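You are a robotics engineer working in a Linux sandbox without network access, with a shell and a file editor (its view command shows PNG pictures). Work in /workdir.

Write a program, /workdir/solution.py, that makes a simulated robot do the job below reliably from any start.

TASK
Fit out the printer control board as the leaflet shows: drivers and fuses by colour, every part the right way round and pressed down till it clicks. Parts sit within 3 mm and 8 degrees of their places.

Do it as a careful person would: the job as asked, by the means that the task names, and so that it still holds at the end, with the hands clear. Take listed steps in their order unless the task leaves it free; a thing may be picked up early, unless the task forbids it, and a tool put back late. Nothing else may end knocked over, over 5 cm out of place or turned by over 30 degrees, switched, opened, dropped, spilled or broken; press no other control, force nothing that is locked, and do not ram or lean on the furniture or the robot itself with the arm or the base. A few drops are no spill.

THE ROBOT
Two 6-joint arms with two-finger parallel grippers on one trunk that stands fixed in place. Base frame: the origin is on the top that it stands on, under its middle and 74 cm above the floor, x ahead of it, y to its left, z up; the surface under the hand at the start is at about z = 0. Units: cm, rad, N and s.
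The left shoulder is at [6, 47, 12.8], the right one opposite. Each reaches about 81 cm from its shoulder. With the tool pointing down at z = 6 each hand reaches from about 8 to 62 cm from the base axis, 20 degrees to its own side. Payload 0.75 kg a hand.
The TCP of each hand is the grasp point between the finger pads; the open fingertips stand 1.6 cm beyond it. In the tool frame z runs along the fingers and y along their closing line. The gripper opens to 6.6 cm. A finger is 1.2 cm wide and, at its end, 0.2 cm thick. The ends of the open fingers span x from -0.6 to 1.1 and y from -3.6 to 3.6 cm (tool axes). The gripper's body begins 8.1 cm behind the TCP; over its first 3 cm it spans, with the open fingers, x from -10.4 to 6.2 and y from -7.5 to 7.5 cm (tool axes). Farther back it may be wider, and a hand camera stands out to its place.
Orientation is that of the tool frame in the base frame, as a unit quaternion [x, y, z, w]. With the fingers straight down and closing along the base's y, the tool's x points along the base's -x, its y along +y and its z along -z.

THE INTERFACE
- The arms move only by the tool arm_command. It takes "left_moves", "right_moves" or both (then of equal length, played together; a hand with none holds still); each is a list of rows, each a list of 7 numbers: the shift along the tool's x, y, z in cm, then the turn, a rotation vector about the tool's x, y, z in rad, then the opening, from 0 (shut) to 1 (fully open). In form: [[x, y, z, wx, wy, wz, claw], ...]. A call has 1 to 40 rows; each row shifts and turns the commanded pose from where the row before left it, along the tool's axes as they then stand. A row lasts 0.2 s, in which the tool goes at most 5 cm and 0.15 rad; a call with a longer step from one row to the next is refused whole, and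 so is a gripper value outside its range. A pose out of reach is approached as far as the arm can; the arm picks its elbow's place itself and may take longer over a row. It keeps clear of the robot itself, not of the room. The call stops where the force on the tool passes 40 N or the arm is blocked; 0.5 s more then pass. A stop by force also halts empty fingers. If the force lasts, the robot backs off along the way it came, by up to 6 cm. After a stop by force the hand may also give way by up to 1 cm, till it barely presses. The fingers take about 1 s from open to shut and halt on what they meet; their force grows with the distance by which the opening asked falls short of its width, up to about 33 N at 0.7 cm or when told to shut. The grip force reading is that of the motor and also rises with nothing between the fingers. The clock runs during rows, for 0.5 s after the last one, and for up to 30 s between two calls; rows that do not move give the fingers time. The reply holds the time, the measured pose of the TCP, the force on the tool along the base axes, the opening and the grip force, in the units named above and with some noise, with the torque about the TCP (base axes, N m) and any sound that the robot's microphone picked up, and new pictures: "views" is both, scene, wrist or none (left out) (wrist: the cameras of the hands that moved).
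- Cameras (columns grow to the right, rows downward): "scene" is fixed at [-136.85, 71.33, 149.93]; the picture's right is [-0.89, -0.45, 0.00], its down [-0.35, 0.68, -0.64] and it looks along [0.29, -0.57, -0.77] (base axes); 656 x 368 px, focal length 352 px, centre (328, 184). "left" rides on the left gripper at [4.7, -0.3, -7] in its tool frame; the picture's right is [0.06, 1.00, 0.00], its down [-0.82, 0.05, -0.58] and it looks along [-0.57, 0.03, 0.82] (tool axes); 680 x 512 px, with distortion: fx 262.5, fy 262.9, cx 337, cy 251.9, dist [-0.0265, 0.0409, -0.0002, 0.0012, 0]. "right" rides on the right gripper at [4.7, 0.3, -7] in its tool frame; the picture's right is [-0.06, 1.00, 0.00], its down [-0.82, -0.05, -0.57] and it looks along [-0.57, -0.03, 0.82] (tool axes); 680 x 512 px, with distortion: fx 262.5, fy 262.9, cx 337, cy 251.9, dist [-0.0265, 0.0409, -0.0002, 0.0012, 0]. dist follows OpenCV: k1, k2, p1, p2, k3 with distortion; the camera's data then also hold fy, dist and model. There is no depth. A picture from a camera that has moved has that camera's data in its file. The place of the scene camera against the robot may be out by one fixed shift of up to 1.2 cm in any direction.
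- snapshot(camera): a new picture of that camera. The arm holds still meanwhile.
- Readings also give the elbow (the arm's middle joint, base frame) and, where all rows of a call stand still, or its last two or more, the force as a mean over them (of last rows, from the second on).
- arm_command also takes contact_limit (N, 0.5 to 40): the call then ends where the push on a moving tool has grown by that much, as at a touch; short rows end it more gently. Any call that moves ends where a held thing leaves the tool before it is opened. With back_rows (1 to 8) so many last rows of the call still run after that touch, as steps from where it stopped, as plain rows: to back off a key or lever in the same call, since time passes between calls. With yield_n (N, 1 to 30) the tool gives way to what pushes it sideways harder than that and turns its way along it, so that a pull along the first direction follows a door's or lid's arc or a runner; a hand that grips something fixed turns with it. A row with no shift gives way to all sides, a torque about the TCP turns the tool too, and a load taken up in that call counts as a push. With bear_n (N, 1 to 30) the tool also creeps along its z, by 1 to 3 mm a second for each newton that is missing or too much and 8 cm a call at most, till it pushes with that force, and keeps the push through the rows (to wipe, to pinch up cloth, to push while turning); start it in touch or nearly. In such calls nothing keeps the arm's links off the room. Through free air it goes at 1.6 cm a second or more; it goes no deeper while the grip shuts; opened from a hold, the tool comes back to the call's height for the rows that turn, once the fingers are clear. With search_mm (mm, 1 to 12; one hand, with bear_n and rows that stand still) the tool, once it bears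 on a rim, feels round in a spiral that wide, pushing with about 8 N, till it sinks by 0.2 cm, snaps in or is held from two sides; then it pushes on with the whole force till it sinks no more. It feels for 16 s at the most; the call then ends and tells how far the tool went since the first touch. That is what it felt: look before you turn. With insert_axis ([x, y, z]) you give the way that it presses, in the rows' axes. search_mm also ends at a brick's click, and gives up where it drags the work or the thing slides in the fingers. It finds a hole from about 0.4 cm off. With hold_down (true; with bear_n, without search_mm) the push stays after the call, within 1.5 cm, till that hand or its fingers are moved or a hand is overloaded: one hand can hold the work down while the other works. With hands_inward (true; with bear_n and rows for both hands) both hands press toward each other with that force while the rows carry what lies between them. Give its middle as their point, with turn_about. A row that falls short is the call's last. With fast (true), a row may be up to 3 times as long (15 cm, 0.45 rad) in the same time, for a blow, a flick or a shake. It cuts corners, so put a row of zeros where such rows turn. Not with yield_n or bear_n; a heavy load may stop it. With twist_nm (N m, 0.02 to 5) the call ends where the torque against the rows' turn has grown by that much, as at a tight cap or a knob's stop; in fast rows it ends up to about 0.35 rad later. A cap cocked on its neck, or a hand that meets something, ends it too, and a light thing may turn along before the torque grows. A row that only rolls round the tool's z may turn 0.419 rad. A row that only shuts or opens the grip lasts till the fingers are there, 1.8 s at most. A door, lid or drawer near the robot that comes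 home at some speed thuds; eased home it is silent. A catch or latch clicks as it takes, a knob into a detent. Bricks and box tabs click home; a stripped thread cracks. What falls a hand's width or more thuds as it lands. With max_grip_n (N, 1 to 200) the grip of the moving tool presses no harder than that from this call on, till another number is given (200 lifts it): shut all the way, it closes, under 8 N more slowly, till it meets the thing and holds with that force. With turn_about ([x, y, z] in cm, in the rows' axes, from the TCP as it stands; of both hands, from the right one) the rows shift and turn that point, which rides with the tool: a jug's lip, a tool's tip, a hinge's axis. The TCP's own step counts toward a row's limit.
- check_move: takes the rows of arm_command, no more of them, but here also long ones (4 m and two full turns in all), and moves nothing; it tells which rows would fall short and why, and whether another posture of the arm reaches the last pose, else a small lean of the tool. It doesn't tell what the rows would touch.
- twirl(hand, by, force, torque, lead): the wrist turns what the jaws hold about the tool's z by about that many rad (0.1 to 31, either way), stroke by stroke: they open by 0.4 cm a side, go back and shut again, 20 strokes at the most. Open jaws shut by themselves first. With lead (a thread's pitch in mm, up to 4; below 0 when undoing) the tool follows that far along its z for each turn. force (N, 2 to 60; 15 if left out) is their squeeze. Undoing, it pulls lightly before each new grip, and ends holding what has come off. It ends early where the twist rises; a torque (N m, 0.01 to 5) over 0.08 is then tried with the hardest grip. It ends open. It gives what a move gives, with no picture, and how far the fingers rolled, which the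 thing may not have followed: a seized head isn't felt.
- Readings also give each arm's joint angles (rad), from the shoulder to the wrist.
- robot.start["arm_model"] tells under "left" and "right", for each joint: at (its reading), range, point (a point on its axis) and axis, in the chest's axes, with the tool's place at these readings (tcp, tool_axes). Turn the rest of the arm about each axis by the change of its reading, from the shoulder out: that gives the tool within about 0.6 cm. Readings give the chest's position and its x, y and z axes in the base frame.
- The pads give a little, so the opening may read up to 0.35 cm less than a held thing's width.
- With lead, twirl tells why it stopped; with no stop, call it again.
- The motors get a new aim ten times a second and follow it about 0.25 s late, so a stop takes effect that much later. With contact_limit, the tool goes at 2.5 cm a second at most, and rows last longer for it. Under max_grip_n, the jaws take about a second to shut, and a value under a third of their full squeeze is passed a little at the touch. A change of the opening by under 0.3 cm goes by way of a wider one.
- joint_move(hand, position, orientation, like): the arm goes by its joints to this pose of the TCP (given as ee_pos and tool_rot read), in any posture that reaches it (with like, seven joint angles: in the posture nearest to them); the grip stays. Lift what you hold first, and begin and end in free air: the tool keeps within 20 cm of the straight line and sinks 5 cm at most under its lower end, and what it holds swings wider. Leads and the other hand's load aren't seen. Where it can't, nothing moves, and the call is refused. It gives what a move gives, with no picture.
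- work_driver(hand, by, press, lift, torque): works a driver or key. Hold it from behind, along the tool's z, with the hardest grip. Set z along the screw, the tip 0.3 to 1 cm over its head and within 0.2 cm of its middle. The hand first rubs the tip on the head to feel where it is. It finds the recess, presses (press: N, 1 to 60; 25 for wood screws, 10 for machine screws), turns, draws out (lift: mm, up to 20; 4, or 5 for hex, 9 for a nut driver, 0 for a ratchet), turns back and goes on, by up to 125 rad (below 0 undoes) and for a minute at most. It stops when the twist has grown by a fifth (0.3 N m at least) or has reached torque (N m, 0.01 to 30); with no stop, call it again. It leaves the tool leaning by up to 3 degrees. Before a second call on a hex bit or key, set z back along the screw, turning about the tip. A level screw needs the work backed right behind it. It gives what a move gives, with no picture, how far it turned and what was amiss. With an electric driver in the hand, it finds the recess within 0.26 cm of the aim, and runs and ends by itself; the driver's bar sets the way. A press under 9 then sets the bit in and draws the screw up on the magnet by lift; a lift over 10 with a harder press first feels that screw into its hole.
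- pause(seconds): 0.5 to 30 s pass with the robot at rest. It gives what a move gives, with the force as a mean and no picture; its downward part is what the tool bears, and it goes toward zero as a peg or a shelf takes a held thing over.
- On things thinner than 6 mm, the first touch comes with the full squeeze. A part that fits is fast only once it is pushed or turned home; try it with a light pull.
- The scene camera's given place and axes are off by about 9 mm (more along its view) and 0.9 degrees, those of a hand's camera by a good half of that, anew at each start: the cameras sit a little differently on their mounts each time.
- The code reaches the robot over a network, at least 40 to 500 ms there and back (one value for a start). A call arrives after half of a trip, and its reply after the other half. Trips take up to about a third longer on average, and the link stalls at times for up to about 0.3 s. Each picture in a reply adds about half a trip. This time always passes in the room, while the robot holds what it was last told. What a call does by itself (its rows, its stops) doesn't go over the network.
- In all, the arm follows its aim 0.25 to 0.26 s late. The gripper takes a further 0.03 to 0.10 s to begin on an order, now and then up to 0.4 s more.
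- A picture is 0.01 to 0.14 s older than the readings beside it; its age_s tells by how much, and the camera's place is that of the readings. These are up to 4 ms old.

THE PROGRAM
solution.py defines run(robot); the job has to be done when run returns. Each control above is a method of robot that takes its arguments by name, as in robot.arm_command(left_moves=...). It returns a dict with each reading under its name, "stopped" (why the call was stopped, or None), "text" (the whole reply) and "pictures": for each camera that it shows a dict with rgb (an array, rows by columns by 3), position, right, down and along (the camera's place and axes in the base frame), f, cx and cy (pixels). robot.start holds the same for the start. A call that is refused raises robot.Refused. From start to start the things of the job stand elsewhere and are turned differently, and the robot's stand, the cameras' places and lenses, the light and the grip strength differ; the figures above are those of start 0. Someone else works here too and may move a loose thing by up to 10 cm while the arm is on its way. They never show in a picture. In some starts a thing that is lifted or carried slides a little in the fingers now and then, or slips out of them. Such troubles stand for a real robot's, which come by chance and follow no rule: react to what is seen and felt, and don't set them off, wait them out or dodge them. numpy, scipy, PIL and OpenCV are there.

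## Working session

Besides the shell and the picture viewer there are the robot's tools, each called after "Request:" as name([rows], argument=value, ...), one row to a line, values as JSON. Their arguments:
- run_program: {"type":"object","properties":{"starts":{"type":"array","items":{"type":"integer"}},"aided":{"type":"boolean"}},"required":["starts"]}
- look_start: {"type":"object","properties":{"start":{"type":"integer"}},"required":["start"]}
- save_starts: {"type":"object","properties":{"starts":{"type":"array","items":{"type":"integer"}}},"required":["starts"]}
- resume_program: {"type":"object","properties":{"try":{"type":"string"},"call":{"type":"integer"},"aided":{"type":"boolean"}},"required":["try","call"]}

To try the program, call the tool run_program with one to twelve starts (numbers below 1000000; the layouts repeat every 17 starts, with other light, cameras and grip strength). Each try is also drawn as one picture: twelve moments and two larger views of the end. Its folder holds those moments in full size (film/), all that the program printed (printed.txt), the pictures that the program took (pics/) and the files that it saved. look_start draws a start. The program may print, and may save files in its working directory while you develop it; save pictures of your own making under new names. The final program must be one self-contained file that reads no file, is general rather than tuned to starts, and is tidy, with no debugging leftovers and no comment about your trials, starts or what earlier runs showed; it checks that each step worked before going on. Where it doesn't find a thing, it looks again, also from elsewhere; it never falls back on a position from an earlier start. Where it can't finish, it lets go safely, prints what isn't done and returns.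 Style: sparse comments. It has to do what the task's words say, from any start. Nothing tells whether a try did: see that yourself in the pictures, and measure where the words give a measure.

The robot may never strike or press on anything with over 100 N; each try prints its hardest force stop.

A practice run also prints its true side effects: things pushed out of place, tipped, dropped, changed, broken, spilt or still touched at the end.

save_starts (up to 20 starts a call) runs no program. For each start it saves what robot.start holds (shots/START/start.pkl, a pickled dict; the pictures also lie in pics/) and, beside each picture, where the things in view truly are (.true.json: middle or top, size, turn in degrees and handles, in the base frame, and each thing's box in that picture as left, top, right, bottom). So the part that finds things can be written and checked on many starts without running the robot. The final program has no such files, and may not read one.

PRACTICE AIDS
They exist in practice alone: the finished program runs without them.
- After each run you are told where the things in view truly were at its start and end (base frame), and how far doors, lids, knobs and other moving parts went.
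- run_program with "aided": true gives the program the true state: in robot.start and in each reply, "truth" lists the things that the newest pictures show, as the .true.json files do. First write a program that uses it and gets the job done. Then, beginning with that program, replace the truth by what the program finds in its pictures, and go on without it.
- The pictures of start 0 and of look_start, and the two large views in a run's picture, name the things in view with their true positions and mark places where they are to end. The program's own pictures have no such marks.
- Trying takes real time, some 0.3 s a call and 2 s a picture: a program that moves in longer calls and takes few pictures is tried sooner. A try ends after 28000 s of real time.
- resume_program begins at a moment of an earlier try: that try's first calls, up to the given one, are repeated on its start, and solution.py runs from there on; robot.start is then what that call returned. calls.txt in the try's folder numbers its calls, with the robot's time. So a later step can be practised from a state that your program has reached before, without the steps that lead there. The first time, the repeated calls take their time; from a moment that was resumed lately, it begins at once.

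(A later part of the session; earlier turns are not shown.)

```bash
cd /workdir && sed -n 1,620p solution.py
```

```text
"""Fits out the printer control board: finds each part, turns it upright, plugs it in and checks it."""
import contextlib
import functools
import itertools
import operator
import re
from types import SimpleNamespace

import cv2
import numpy as np
from scipy.linalg import block_diag
from scipy.ndimage import grey_dilation, map_coordinates
from scipy.optimize import least_squares
from scipy.sparse import diags
from scipy.sparse.csgraph import dijkstra
from scipy.spatial.transform import Rotation
from scipy.stats import siegelslopes

# ---------------------------------------------------------------- geometry (cm, rad)

X, Y, Z = np.eye(3)
DEG = np.pi / 180
CORNERS = np.array(list(itertools.product((0, 1), repeat=3)), float)
norm = np.linalg.norm


def rot(vector):
    return cv2.Rodrigues(np.array(vector, float))[0]


def rotvec(R):
    return Rotation.from_matrix(R[..., :3, :3]).as_rotvec()


def frame(p=(0, 0, 0), R=np.eye(3)):
    T = np.eye(4)
    T[:3, :3], T[:3, 3] = R, p
    return T


def inv(T):
    return np.linalg.inv(T)


def carry(T, points):
    return points @ T[:3, :3].T + T[:3, 3]


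def nudge(T, step):
    """Shifts a frame and turns it about its own origin, along its parent's axes."""
    return frame(T[:3, 3] + step[:3], rot(step[3:]) @ T[:3, :3])


def gap(A, B):
    """The nudge that takes frame B to frame A."""
    return np.r_[A[:3, 3] - B[:3, 3], rotvec(A[:3, :3] @ B[:3, :3].T)]


def raised(T, height):
    return frame(T[:3, 3] + height * Z, T[:3, :3])


def doubt_about(pivot, T, axes, shifts, turns):
    """The covariance of nudges of T that shift it along some axes and turn it about them through a pivot."""
    J = block_diag(axes * shifts, axes * turns)
    J[:3, 3:] = np.cross(J[3:, 3:].T, T[:3, 3] - pivot).T
    return J @ J.T


def heading(T):
    return np.arctan2(T[1, 0], T[0, 0])


def on_table(x, y, yaw):
    return frame((x, y, 0), rot(yaw * Z))


# ---------------------------------------------------------------- shapes

def ring(x, y, w, d, z):
    return np.array([[x + a * w / 2, y + b * d / 2, z] for a, b in ((-1, -1), (1, -1), (1, 1), (-1, 1))])


def band(lower, upper, paint):
    return [(np.array([lower[i - 1], lower[i], upper[i], upper[i - 1]]), paint) for i in range(4)]


def block(x, y, w, d, z0, z1, paint):
    lower, upper = ring(x, y, w, d, z0), ring(x, y, w, d, z1)
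    return band(lower, upper, paint) + [(upper, paint), (lower[::-1], paint)]


def rounded(x, y, w, d, z0, z1, paint, edge):
    """A block with its edges taken off."""
    half = np.array([w, d, z1 - z0]) / 2
    points = ((2 * CORNERS[:, None] - 1) * (half - edge + edge * np.eye(3))).reshape(-1, 3)
    faces = []
    for normal in np.array([n for n in itertools.product((-1, 0, 1), repeat=3) if any(n)]):
        quad = points[points @ normal > (points @ normal).max() - 1e-6]
        spokes = quad - quad.mean(0)
        quad = quad[np.argsort(np.arctan2(spokes @ np.cross(normal, spokes[0]), spokes @ spokes[0]))]
        faces.append((quad[[0, 1, 2, -1]] + (x, y, (z0 + z1) / 2), paint))
    return faces


def top_mark(x, y, w, d, z, paint):
    return [(ring(x, y, w, d, z), paint)]


def front_mark(x, z, w, h, y, paint):
    return [(ring(x, z, w, h, y)[:, [0, 2, 1]], paint)]


def socket(x, y, w, d, z0, z1, paint, wall=0.17):
    floor, throat = (ring(x, y, w - 2 * wall, d - 2 * wall, z) for z in (z0, z1 - wall))
    rim, side = ring(x, y, w, d, z1), "mirror" if paint == "metal" else paint
    return ([(floor, "mirror floor")] + band(throat, floor, "mirror inside") + band(rim, throat, paint + " rim")
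            + band(ring(x, y, w, d, z0), rim, side))


class Shape:
    """Solids made of painted quads; a paint's first word names its colour."""

    def __init__(self, solids):
        self.solids = solids
        faces = [face for solid in solids for face in solid]
        self.quads = np.array([quad for quad, _ in faces])
        normals = np.cross(self.quads[:, 2] - self.quads[:, 0], self.quads[:, 3] - self.quads[:, 1])
        self.normals = normals / norm(normals, axis=1, keepdims=True)
        self.offsets = (self.normals * self.quads[:, 0]).sum(1)
        sides = (np.hstack([self.normals, -self.normals]) * ((1, 1.01, 0.9) * 2)).argmax(1)
        keys = [(paint, side) for (_, paint), side in zip(faces, sides)]
        groups = list(dict.fromkeys(keys))
        self.group = np.array([0] + [groups.index(key) + 1 for key in keys], np.uint8)
        self.colours = [key[0].split()[0] for key in groups]
        self.alike = np.equal.outer(self.colours, self.colours).astype(np.float32)
        points = [np.vstack([quad for quad, _ in solid]) for solid in solids]
        self.boxes = np.array([[p.min(0), p.max(0)] for p in points])
        self.lo, self.hi = self.boxes[:, 0].min(0), self.boxes[:, 1].max(0)
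        self.size, self.middle = self.hi - self.lo, (self.lo + self.hi) / 2
        self.corners = self.lo + CORNERS * self.size
        self.vertices = np.unique(np.vstack(points).round(3), axis=0)
        self.first = np.cumsum([0] + [len(solid) for solid in solids])
        self.tree = self.split(np.arange(len(solids)))

    def moved(self, T):
        return Shape([[(carry(T, quad), paint) for quad, paint in solid] for solid in self.solids])

    def placed(self, T):
        return [(T, *box, solid[-1][1].split()[0]) for box, solid in zip(self.boxes, self.solids)]

    def split(self, members):
        for axis in (2, 0, 1):
            lo, hi = self.boxes[members, :, axis].T
            for level in np.unique(hi)[:-1]:
                under = hi <= level
                if (lo[~under] >= level - 1e-6).all():
                    return axis, level, self.split(members[under]), self.split(members[~under])
        return [face for m in members for face in range(self.first[m], self.first[m + 1])]

    def back_to_front(self, eye, node):
        if isinstance(node, list):
            return node
        axis, level, under, over = node
        far, near = (under, over) if eye[axis] > level else (over, under)
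        return self.back_to_front(eye, far) + self.back_to_front(eye, near)

    def draw(self, view, T, window, fine):
        """Face numbers (0 for none) in a window of the picture, with `fine` samples per pixel."""
        x0, y0, x1, y1 = window
        eye = -T[:3, 3] @ T[:3, :3]
        facing = self.normals @ eye > self.offsets
        quads = np.rint(16 * ((view.project(carry(T, self.quads)) - (x0, y0) + 0.5) * fine - 0.5)).astype(np.int32)
        faces = np.zeros(((y1 - y0) * fine, (x1 - x0) * fine), np.uint8)
        for face in self.back_to_front(eye, self.tree):
            if facing[face]:
                cv2.fillConvexPoly(faces, quads[face], face + 1, cv2.LINE_8, 4)
        return faces


# ---------------------------------------------------------------- colours, with the mat scaled to MAT

MAT = np.array([140, 160, 150], np.float32)
# hue and its range in degrees, least and most saturation, least and most brightness
COLOURS = {
    "pink": (342, 7, 0.2, 0.55, 70, 280), "red": (2, 5, 0.33, 1, 45, 270), "orange": (25, 5, 0.55, 1, 70, 280),
    "brown": (26, 6, 0.2, 0.8, 35, 170), "yellow": (51, 5, 0.45, 1, 55, 280), "green": (132, 5, 0.35, 0.8, 55, 230),
    "teal": (180, 5, 0.42, 0.85, 45, 220), "blue": (218, 7, 0.38, 1, 35, 230), "purple": (262, 9, 0.3, 0.75, 45, 220),
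    "gold": (42, 10, 0.3, 0.9, 40, 260), "white": (0, 180, 0, 0.08, 75, 290), "metal": (0, 180, 0, 0.14, 45, 290),
    "black": (0, 180, 0, 0.2, 0, 75), "grey": (215, 30, 0.04, 0.22, 20, 135), "hole": (0, 180, 0, 1, 0, 70),
    "copper": (40, 25, 0, 0.8, 10, 150), "tin": (45, 60, 0, 0.1, 70, 290), "steel": (0, 180, 0, 0.15, 20, 330),
    "mat": (152, 10, 0.1, 0.16, 100, 210), "tray": (211, 12, 0.08, 0.16, 65, 150), "lacquer": (148, 8, 0.1, 0.7, 40, 130),
    "mirror": (0, 180, 0, 1, 0, 290),
}


def nearest_shade(rgb, limits):
    """For rows of pixels, the nearest colours within the limits of a named colour."""
    hue, spread, pale, deep, dark, light = np.array(limits, np.float32).T
    h, s, v = cv2.split(cv2.cvtColor(np.maximum(rgb, 0.01, dtype=np.float32), cv2.COLOR_RGB2HSV))
    off = (h - hue + 180) % 360 - 180
    kept = np.clip(off, -spread, spread)
    saturation = np.clip(s * np.cos((off - kept) * DEG), pale, deep)
    value = np.clip(v * (2 - s) / (2 - saturation), dark, light)
    return cv2.cvtColor(cv2.merge([(hue + kept) % 360, saturation, value]), cv2.COLOR_HSV2RGB)


def likeness(rgb, colour):
    miss = ((rgb - nearest_shade(rgb, COLOURS[colour])) ** 2).sum(2)
    high, low = rgb.max(2), rgb.min(2)
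    if COLOURS[colour][2] < 0.1:
        return np.exp(-miss / 72)
    return np.exp(-miss / (2 * (2.5 + 0.06 * (high - low)) ** 2)) * np.clip((high - low - 10) / 12, 0, 1)


# ---------------------------------------------------------------- the board (x right, y back, z from the table)

PCB = 1.5
DRIVER_X = {"purple": -7.5, "red": -4.2, "yellow": -0.9, "pink": 2.4}
FUSE_X = {"brown": 0.6, "red": 3.1, "blue": 5.6}


def board_socket(x, y, w, d, height, paint, wall=0.18):
    return socket(x, y, w, d, PCB, PCB + height, paint, wall)


SOCKETS = {
    **{f"{colour} driver": Shape([board_socket(x + dx, 3.4, 0.478, 2.255, 0.6, paint, 0.13)
                                  for dx, paint in ((-0.635, "white"), (0.635, colour))])
       for colour, x in DRIVER_X.items()},
    **{f"{colour} fuse": Shape([board_socket(x, -3.8, 0.61, 1.945, 0.66, colour, 0.165)])
       for colour, x in FUSE_X.items()},
    "radio": Shape([board_socket(7.2, 3.6, 1.41, 0.86, 0.6, "yellow")]),
    "wide plug": Shape([board_socket(-7.2, -4, 3.29, 1.18, 0.81, "green")]),
    "narrow plug": Shape([board_socket(-2.8, -4, 1.77, 1.17, 0.81, "green")]),
    "relay": Shape([board_socket(8.4, -3.6, 1.3, 1.8, 0.72, "orange", 0.19)]),
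    "stick": Shape([board_socket(-7.6, -0.2, 1.66, 0.87, 1.02, "metal", 0.16)]),
    "card": Shape([board_socket(7.0, 0, 2.88, 0.62, 1.2, "metal", 0.16)]),
}
CHIPS = [Shape([block(-1, -0.3, 1.6, 1.6, PCB, PCB + 0.09, "black")])] + [
    Shape([block(x + dx, -0.85, 0.63, 0.69, PCB, PCB + 0.19, "black") for dx in (0, 1)]) for x in (-4.88, 2.93)]
CAPACITORS = Shape([block(x + 1.72, 4.5, 0.6, 0.6, PCB, PCB + 0.7, "mirror") for x in DRIVER_X.values()])
FITTINGS = [*SOCKETS.values(), *CHIPS, CAPACITORS]
PLATE = Shape([block(0, 0, 22, 14, 0, 0.7, "mirror"), block(0, 0, 20, 12.4, 0.7, PCB, "lacquer")])

# ---------------------------------------------------------------- the parts, upright on z = 0 with the board's axes


def driver(colour):
    pins = [block(x, y, 0.07, 0.07, 0, 0.59, "gold") for x in (-0.635, 0.635) for y in np.linspace(-0.89, 0.89, 8)]
    heads = [block(x, 0, 0.256, 2.03, 0.59, 0.855, paint + " head") for x, paint in ((-0.635, "white"), (0.635, colour))]
    card = block(0, 0, 1.54, 2.03, 0.855, 0.985, colour) + top_mark(-0.585, 0, 0.37, 2.03, 0.985, "white")
    return pins + heads + [card, block(0, 0, 0.57, 0.57, 0.985, 1.06, "black"),
                           block(0, -0.79, 0.22, 0.22, 0.985, 1.06, "metal")]


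def heat_sink():
    fins = [block(0.3 * k, 0, 0.108, 1.36, 0.59, 1.6, "blue" if abs(k) == 3 else "blue fin") for k in range(-3, 4)]
    lips = [block(x, 0, 0.17, 1.36, 0, 0.3, "blue") for x in (-0.87, 0.87)]
    return fins + lips + [block(0, 0, 1.91, 1.36, 0.3, 0.59, "blue base")]


def radio():
    card = block(0, 0, 2.58, 1.57, 0.82, 0.97, "black") + top_mark(0.95, 0, 0.5, 1.3, 0.97, "copper")
    can = block(-0.37, 0, 1.69, 1.28, 0.97, 1.46, "mirror can") + top_mark(-0.37, 0, 1.69, 1.28, 1.46, "tin")
    return [block(0, 0, 1, 0.5, 0, 0.82, "mirror"), card, can]


def fuse(colour):
    body = rounded(0, 0, 0.48, 1.88, 0.63, 1.86, colour, 0.03)
    for y, w, d in ((0, 0.32, 0.7), (-0.7, 0.16, 0.16), (0.7, 0.16, 0.16)):
        body += top_mark(0, y, w, d, 1.86, "metal label")
    return [body] + [block(0, y, 0.08, 0.47, 0, 0.63, "metal") for y in (-0.463, 0.463)]


def plug(poles):
    body = rounded(0, 0, 0.757 * poles, 1.29, 0.8, 2.27, "green", 0.03)
    for x in 0.765 * (np.arange(poles) - (poles - 1) / 2):
        body += top_mark(x, 0.143, 0.43, 0.49, 2.27, "hole") + front_mark(x, 1.52, 0.39, 0.39, -0.655, "metal")
    return [body, block(0, 0, 0.757 * poles - 0.24, 0.74, 0, 0.8, "green foot")]


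def relay():
    blades = [block(x, y, 0.08, 0.36, 0, 0.72, "metal") for x in (-0.36, 0.36) for y in (-0.453, 0.453)]
    return blades + [rounded(0, 0, 1.54, 1.99, 0.72, 2.89, "orange", 0.04)]


def stick():
    body = rounded(0, 0, 1.66, 0.81, 1.27, 4.47, "teal", 0.08) + front_mark(0, 3.55, 0.83, 0.83, -0.405, "white")
    return [body, block(0, 0, 1.2, 0.45, 0, 1.27, "metal")]


def card():
    head = block(0, 0, 2.36, 0.2, 1.2, 3.19, "black") + front_mark(0, 2.29, 2.06, 1.53, -0.1, "white")
    return [head, block(0, 0, 2.36, 0.2, 0, 1.2, "black foot")]


class Kind:
    """A sort of part; `depth` is how far it goes in, and a reversible one may go in either way round."""

    def __init__(self, name, solids, colour, depth, reversible=False):
        self.name, self.shape, self.colour, self.depth = name, Shape(solids), colour, depth
        self.telling = [colour] + {"radio": ["tin"], "card": ["white"]}.get(name, ["white"] * ("driver" in name))
        self.tint = 5 if colour == "brown" else 3 * (name.split()[-1] in ("driver", "plug", "radio"))
        self.good_fit = {"black": 0.6, "green": 2.0}.get(colour, 1.0)
        self.marked_in_front, self.ribbed = name.split()[-1] in ("plug", "stick", "card"), name == "heat sink"
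        self.turns = [frame(R=rot(turn * Z)) for turn in (0, np.pi)[:1 + reversible]]
        lo, hi = max(self.shape.boxes, key=lambda box: norm(box[1] - box[0]))
        self.lookalikes = [frame((np.eye(3) - R) @ (lo + hi) / 2, R) for R in Rotation.create_group("O").as_matrix()
                           if abs(abs(R @ (hi - lo)) - (hi - lo)).max() < 0.5]

    def turn_between(self, A, B):
        return np.arccos(np.clip(max(((A @ turn)[:3, :3] * B[:3, :3]).sum() for turn in self.turns) / 2 - 0.5, -1, 1))


KINDS = {kind.name: kind for kind in [
    *(Kind(f"{colour} driver", driver(colour), colour, 0.6) for colour in DRIVER_X),
    Kind("heat sink", heat_sink(), "blue", 0.3, True),
    Kind("radio", radio(), "black", 0.6),
    *(Kind(f"{colour} fuse", fuse(colour), colour, 0.65, True) for colour in FUSE_X),
    Kind("wide plug", plug(4), "green", 0.8),
    Kind("narrow plug", plug(2), "green", 0.8),
    Kind("relay", relay(), "orange", 0.72, True),
    Kind("stick", stick(), "teal", 1.1),
    Kind("card", card(), "black", 1.2),
]}
RIVALS = {"brown fuse": "relay", "red fuse": "red driver", "blue fuse": "heat sink", "narrow plug": "wide plug", "radio": "card"}


def holder(width, slots):
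    return Shape([block(0, 0, width, 15.6, 0, 0.6, "tray")] + [socket(*slot, 0.6, 0.6 + h, "grey", 0.2) for *slot, h in slots])


HOLDERS = [
    holder(10.4, [(x + dx, y, 0.68, 2.4, 0.6) for x in (-2.4, 2.4) for dx in (-0.635, 0.635) for y in (-0.4, 5)]
           + [(2.8, -5.6, 1.8, 1, 1.1), (-2.6, -5.6, 2.95, 0.75, 1.2)]),
    holder(11.2, [(x, -5.8, 0.68, 2.05, 0.65) for x in (-3.7, 0, 3.7)]
           + [(-2.6, -0.2, 3.35, 1.25, 0.8), (3.4, -0.2, 1.85, 1.25, 0.8), (-2.8, 5.2, 1.45, 0.95, 0.6),
              (3, 5.2, 1.35, 1.85, 0.72)]),
]
SLOTS = {"driver": [frame((x, y, 0.6)) for x in (-2.4, 2.4) for y in (-0.4, 5)], "stick": [frame((2.8, -5.6, 0.6))],
         "card": [frame((-2.6, -5.6, 0.6))]}


# ---------------------------------------------------------------- matching shapes to pictures

FINE = 4


def smooth(image, sigma):
    return cv2.GaussianBlur(image, (0, 0), sigma, borderType=cv2.BORDER_REPLICATE)


def grow(mask, pixels):
    return cv2.dilate(mask, cv2.getStructuringElement(cv2.MORPH_ELLIPSE, (2 * pixels + 1,) * 2))


class View:
    """A hand camera's picture without its distortion."""

    foreign = depth = None

    def __init__(self, picture):
        self.focal, self.centre = np.array([picture["f"], picture["fy"]]), np.array([picture["cx"], picture["cy"]])
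        K = np.array([[picture["f"], 0, picture["cx"]], [0, picture["fy"], picture["cy"]], [0, 0, 1]])
        raw = np.asarray(picture["rgb"], np.float32)
        self.height, self.width = raw.shape[:2]
        u, v = cv2.initUndistortRectifyMap(K, np.array(picture["dist"], float), None, K, raw.shape[1::-1], cv2.CV_32F)
        self.rgb = np.maximum(cv2.remap(raw, u, v, cv2.INTER_CUBIC, borderMode=cv2.BORDER_REPLICATE), 0)
        self.inside = ((u > 1) & (v > 1) & (u < self.width - 2) & (v < self.height - 2)).astype(np.uint8)
        self.clear = self.inside

    def project(self, points):
        return points[..., :2] / np.maximum(points[..., 2:], 0.5) * self.focal + self.centre

    def rays(self, pixels):
        xy = (np.asarray(pixels, float) - self.centre) / self.focal
        return np.concatenate([xy, np.ones_like(xy[..., :1])], -1)

    def window(self, points, margin):
        if points[:, 2].min() < 2:
            return None
        pixels = self.project(points)
        x0, y0 = np.maximum(pixels.min(0) - margin, 0).astype(int)
        x1, y1 = np.minimum(pixels.max(0) + margin + 1, (self.width, self.height)).astype(int)
        return (x0, y0, x1, y1) if min(x1 - x0, y1 - y0) > margin + 3 else None

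    def patch(self, image, x0, y0, x1, y1):
        """A part of a picture or mask, filled with zeros beyond its edges."""
        shift = np.array([[1, 0, -x0], [0, 1, -y0]], float)
        return cv2.warpAffine(image, shift, (int(x1 - x0), int(y1 - y0)), flags=cv2.INTER_NEAREST)

    def blank(self, mask, points, margin=0):
        hull = cv2.convexHull(np.rint(self.project(points)).astype(np.int32))
        cv2.fillConvexPoly(mask, hull, 0)
        if margin:
            cv2.polylines(mask, [hull], True, 0, 2 * margin)


class Match:
    """A shape drawn at a pose in the camera's frame, in the colours that suit the picture best."""

    def __init__(self, view, shape, T, soften=0.0):
        self.T, self.seen = T, 0.0
        blur = np.hypot(view.blur, soften)
        self.window = view.window(carry(T, shape.corners), int(4 + 3 * blur))
        if self.window is None:
            return
        x0, y0, x1, y1 = self.window
        h, w, count = y1 - y0, x1 - x0, len(shape.colours) + 1
        usable = view.clear[y0:y1, x0:x1].astype(np.float32)
        if not usable.any():
            return
        faces = shape.draw(view, T, self.window, FINE)
        cells = shape.group[faces].reshape(h, FINE, w, FINE) + count * np.arange(h * w).reshape(h, 1, w, 1)
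        cover = np.bincount(cells.ravel(), minlength=h * w * count).astype(np.float32).reshape(h, w, count)
        cover = smooth(cover / FINE ** 2, blur)
        outside = cover[..., 0]
        normals = shape.normals @ T[:3, :3].T
        planes = np.vstack([np.zeros(3), normals / (shape.offsets + normals @ T[:3, 3] - 1e-9)[:, None]])
        self.rays = view.rays(np.dstack(np.meshgrid(np.arange(x0, x1), np.arange(y0, y1))))
        depths = carry(T, shape.corners)[:, 2]
        exact = (planes[faces[FINE // 2::FINE, FINE // 2::FINE]] * self.rays).sum(2).astype(np.float32)
        nearness = grow(exact, 2)
        nearness = np.where(nearness > 0, nearness, cv2.dilate(nearness, np.ones((9, 9), np.uint8)))
        self.nearness = np.clip(nearness, 1 / depths.max(), 1 / depths.min())
        if view.depth is not None:
            usable *= view.depth[y0:y1, x0:x1] * np.where(exact > 0, exact, self.nearness) > 0.99
        self.area = ((1 - outside) * usable).sum()
        if self.area < 12:
            return
        self.seen = self.area / (1 - outside).sum()
        image = view.rgb[y0:y1, x0:x1]
        if soften:
            image = smooth(image, soften)
        trust = np.clip(20 * outside - 19, 0, 1) * (usable + 0.01)
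        if view.foreign is not None:
            trust = trust * (view.foreign[y0:y1, x0:x1] ** 4 + 1e-4)
        known = np.dstack([image * trust[..., None], trust])
        known = smooth(known, 1.2 * blur + 0.4) + 0.003 * smooth(known, 3 * blur + 2)
        behind = known[..., :3] / (known[..., 3:] + 1e-9)
        self.pixels = near = np.nonzero((outside < 0.995) & (usable > 0))
        A, wanted = cover[near][:, 1:], image[near] - outside[near][:, None] * behind[near]
        shares = A @ shape.alike
        mean = (shares ** 3).T @ image[near] / ((shares ** 3).sum(0)[:, None] + 1e-9)
        tie = 0.1 + 2 * shares.max(0)[:, None] ** 3
        weight = np.ones(len(A), np.float32)
        for _ in range(2):
            weighted = A.T * weight
            self.paints = np.linalg.solve(weighted @ A + tie * np.eye(count - 1), weighted @ wanted + tie * mean)
            self.paints = np.clip(self.paints, 0, 280).astype(np.float32)
            self.residual = wanted - A @ self.paints
            squares = (self.residual ** 2).sum(1)
            self.noise = np.median(squares) + 30
            weight = 1 / (1 + squares / (6 * self.noise))
        self.view, self.shape, self.cover = view, shape, cover
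        self.behind, self.weight, self.usable, self.blur = behind, weight, usable, blur

    def equations(self):
        """Normal equations for a nudge of the pose."""
        near, view, T = self.pixels, self.view, self.T
        layers = np.dstack([self.cover[..., 1:] @ self.paints, self.cover[..., 0]])
        kernel = np.array([[1, -8, 0, 8, -1]], np.float32) / 12
        slopes = [cv2.filter2D(layers, -1, k, borderType=cv2.BORDER_REPLICATE)[near] for k in (kernel, kernel.T)]
        gx, gy = (s[:, :3] + s[:, 3:] * self.behind[near] for s in slopes)
        rays, nearness = self.rays[near], self.nearness[near][:, None]
        gx, gy = gx * view.focal[0] * nearness, gy * view.focal[1] * nearness
        gz = -gx * rays[:, :1] - gy * rays[:, 1:2]
        ax, ay, az = (rays / nearness - T[:3, 3]).T[..., None]
        J = np.stack([gx, gy, gz, ay * gz - az * gy, az * gx - ax * gz, ax * gy - ay * gx]).reshape(6, -1)
        weighted = J * np.repeat(self.weight, 3) / (self.noise * 12 * self.blur)
        return weighted @ J.T, -weighted @ self.residual.ravel()


def slide(view, shape, T, reach):
    """Seeks a shape's colours near its drawn place: the shift in pixels, its covariance and the fit from 0 to 1."""
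    window = view.window(carry(T, shape.corners), 4)
    if window is None:
        return None
    wide = np.array(window) + (-reach, -reach, reach, reach)
    rgb, clear = view.patch(view.rgb, *wide), view.patch(view.clear, *wide).astype(np.float32)
    groups = shape.group[shape.draw(view, T, window, 1)]
    score, seen = np.zeros((2, 2 * reach + 1, 2 * reach + 1), np.float32)
    whole = 0
    for colour in set(shape.colours) - {"mirror", "hole", "gold"}:
        mask = np.array([False] + [c == colour for c in shape.colours], np.uint8)[groups]
        if mask.sum() > 0.1 * np.count_nonzero(groups):
            around = grow(mask, 4) * (groups == 0)
            template = mask - around * min(mask.sum() / (around.sum() + 1), 1.0)
            score += cv2.matchTemplate((likeness(rgb, colour) - 0.4) * clear, template.astype(np.float32), cv2.TM_CCORR)
            whole += mask.sum()
            seen += cv2.matchTemplate(clear, mask.astype(np.float32), cv2.TM_CCORR)
    best = np.unravel_index(score.argmax(), score.shape)
    if score[best] < 8 or seen[best] < 0.4 * whole:
        return None
    weight = np.maximum(score / score[best] - 0.85, 0).ravel()
    shifts = np.indices(score.shape)[::-1].reshape(2, -1) - reach
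    spread = np.cov(shifts, aweights=weight, bias=True) + 0.5 * np.eye(2)
    return shifts @ weight / weight.sum(), spread, score[best] / (seen[best] + 10)


def pull_in(view, shapes, T, prior, reach):
    """Moves a frame so that its shapes lie where their colours are; also tells how many of them agree."""
    points, pixels, scales = [], [], []
    for shape in shapes:
        found = slide(view, shape, T, reach)
        if found and found[2] > 0.2:
            points.append(shape.middle)
            pixels.append(view.project(carry(T, shape.middle)) + found[0])
            scales.append(np.linalg.cholesky(inv(found[1])).T)
    if len(points) < 2:
        return T, 0
    root = np.linalg.cholesky(prior).T

    def misses(step):
        return np.einsum("nij,nj->ni", scales, view.project(carry(nudge(T, step), np.array(points))) - pixels)

    step, weight = np.zeros(6), np.full((len(points), 1), 0.2)
    for width in (6, 4, 3, 2, 1.5, 1, 1):
        step = least_squares(lambda s: np.r_[(misses(s) * weight).ravel() * 2, root @ s], step, method="lm").x
        weight = (1 + (misses(step) ** 2).sum(1, keepdims=True) / width ** 2) ** -0.75
    return nudge(T, step), int((norm(misses(step), axis=1) < 2).sum())


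def refine(pairs, T, prior, guess=None, rounds=10, soften=0.0, slack=1e-3):
    """The pose near T that suits pairs of a picture and a shape best, what they tell about it, and their matches.

    In each pair, the shape may be out of its place by about `slack`."""
    guess = T if guess is None else guess
    shifts = np.zeros((len(pairs), 3))
    prior = block_diag(prior, np.eye(shifts.size) / slack ** 2)
    last, stride = np.zeros(len(prior)), 1.3
    for _ in range(rounds):
        H, g, matches = prior.copy(), prior @ np.r_[gap(guess, T), -shifts.ravel()], []
        for k, (view, shape) in enumerate(pairs):
            match = Match(view, shape, inv(view.camera) @ frame(shifts[k]) @ T, soften)
            if match.seen > 0.2:
                A = np.zeros((6, len(prior)))
                A[:3, :3] = A[3:, 3:6] = A[:3, 6 + 3 * k:9 + 3 * k] = view.camera[:3, :3].T
                normal, slope = match.equations()
                H, g, matches = H + A.T @ normal @ A, g + A.T @ slope, matches + [match]
        step = np.linalg.solve(H, g)
        size = step @ H @ step
        along = step @ H @ last / np.sqrt(size * (last @ H @ last) + 1e-12)
        stride = min(1.6 * stride, 4) if along > 0.7 else 1.3 if along > -0.3 else 0.8
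        T, shifts, last = nudge(T, stride * step[:6]), shifts + stride * step[6:].reshape(-1, 3), step
        if size < 0.7:
            break
    return T, (H - prior)[:6, :6], matches


# ---------------------------------------------------------------- the arms
# A hand's frame has the tool's axes and lies between the fingertips.

UPPER_ARM, CRANK, FOREARM, WRIST = np.hypot(5.955, 30), np.arctan2(5.955, 30), 30.0, 19.98
LIMITS = np.array([(-2.9, 2.9), (-1.7, 1.17), (0.5, 3.0), (-2.0, 2.0), (0.2, 2.13), (-2.98, 2.98)])
TIPS = frame((0.37, 0, 1.58))
DOWN = np.diag([-1.0, 1, -1])
OPEN = 6.6
STIFFNESS = np.array([7000, 33000, 30000, 7500, 7500, 2000])
SHAKE = np.array([0, 0, 0, -1, 1, -1]) / 1000
LEVERS = np.array([1, 1, 0.8, 2, 2, 2])
# How far the readings may be out: six joint offsets, the camera's shift and turn, the sag of two joints.
SPREAD = np.r_[np.array([1.2, 0.8, 0.8, 2.6, 1.6, 2.4]) * DEG, 0.33, 0.33, 0.5, [0.007] * 5]
# A finger's sections: distance from the tip, least and most x, least and most y from the pad.
FINGER = np.array([(0, -0.485, 0.485, 0, 0.18), (2.5, -1.385, 0.985, 0.25, 1.265), (5, -2.35, 1.7, 0.5, 2.4),
                   (8, -3.6, 3.0, 0.8, 3.6)])


def facing(yaw, lean=0.0):
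    """A hand that points down, its camera looking toward yaw; leaning raises the camera's side."""
    return rot(yaw * Z) @ rot(lean * Y) @ DOWN


def finger(width, side, backs):
    sections = np.array([np.interp(backs, FINGER[:, 0], column) for column in FINGER.T]).T
    return np.array([[(x, side * (width / 2 + y), -back) for x in (x0, x1) for y in (y0, y1)]
                     for back, x0, x1, y0, y1 in sections])


def slopes_of(function, x):
    here = function(x)
    return np.array([(function(x + 1e-5 * step) - here) / 1e-5 for step in np.eye(len(x))]).T


def eased(count):
    return (1 - np.cos(np.linspace(0, np.pi, int(count) + 1)[1:])) / 2


class Arm:
    def __init__(self, robot, side):
        self.robot, self.side = robot, side
        self.sign = sign = 1 if side == "left" else -1
        self.mirror, self.shoulder = np.array([-sign, 1, 1, -sign, 1, -sign]), np.array([6, 47 * sign, 12.8])
        self.errors, self.guess, self.certainty = np.zeros(14), np.zeros(14), np.diag(SPREAD ** -2)
        self.gain, self.blur = np.ones(3, np.float32), 1.0
        self.aim, self.way, self.bias = None, np.zeros(6), np.zeros(6)
        self.opening, self.load = OPEN, np.zeros((0, 3))
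        self.sound, self.latches, self.pops = None, 0, []
        self.read(robot.start)
        picture = robot.start["pictures"][side]
        axes = Rotation.from_matrix(np.array([picture[key] for key in ("right", "down", "along")]).T)
        self.mount = inv(self.hand()) @ frame(picture["position"], axes.as_matrix())

    def tool(self, joints):
        q1, q2, q3, q4, q5, q6 = joints * self.mirror
        base = rot(q1 * Z)
        forearm = base @ rot((q2 + q3) * Y)
        R = forearm @ rot(q4 * Z) @ rot(q5 * Y) @ rot(q6 * Z)
        elbow = self.shoulder + UPPER_ARM * base @ (np.sin(q2 + CRANK), 0, np.cos(q2 + CRANK))
        return frame(elbow + FOREARM * forearm[:, 2] + WRIST * R[:, 2], R)

    @staticmethod
    def offsets(joints, errors):
        upper, fore = np.sin(joints[1] + CRANK), np.sin(joints[1] + joints[2])
        return errors[:6] + (0, errors[12] * (0.6 * upper + 0.4 * fore), errors[13] * fore, 0, 0, 0)

    def hand(self, joints=None, errors=None):
        joints, errors = self.joints if joints is None else joints, self.errors if errors is None else errors
        return self.tool(joints + self.offsets(joints, errors)) @ TIPS
```

```bash
cd /workdir && cp solution.py tmp/final_v1.py && cp -r src tmp/src_v1 && df -h . | tail -1
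```

```text
/dev/vda        252G   15G   67G  19% /
```

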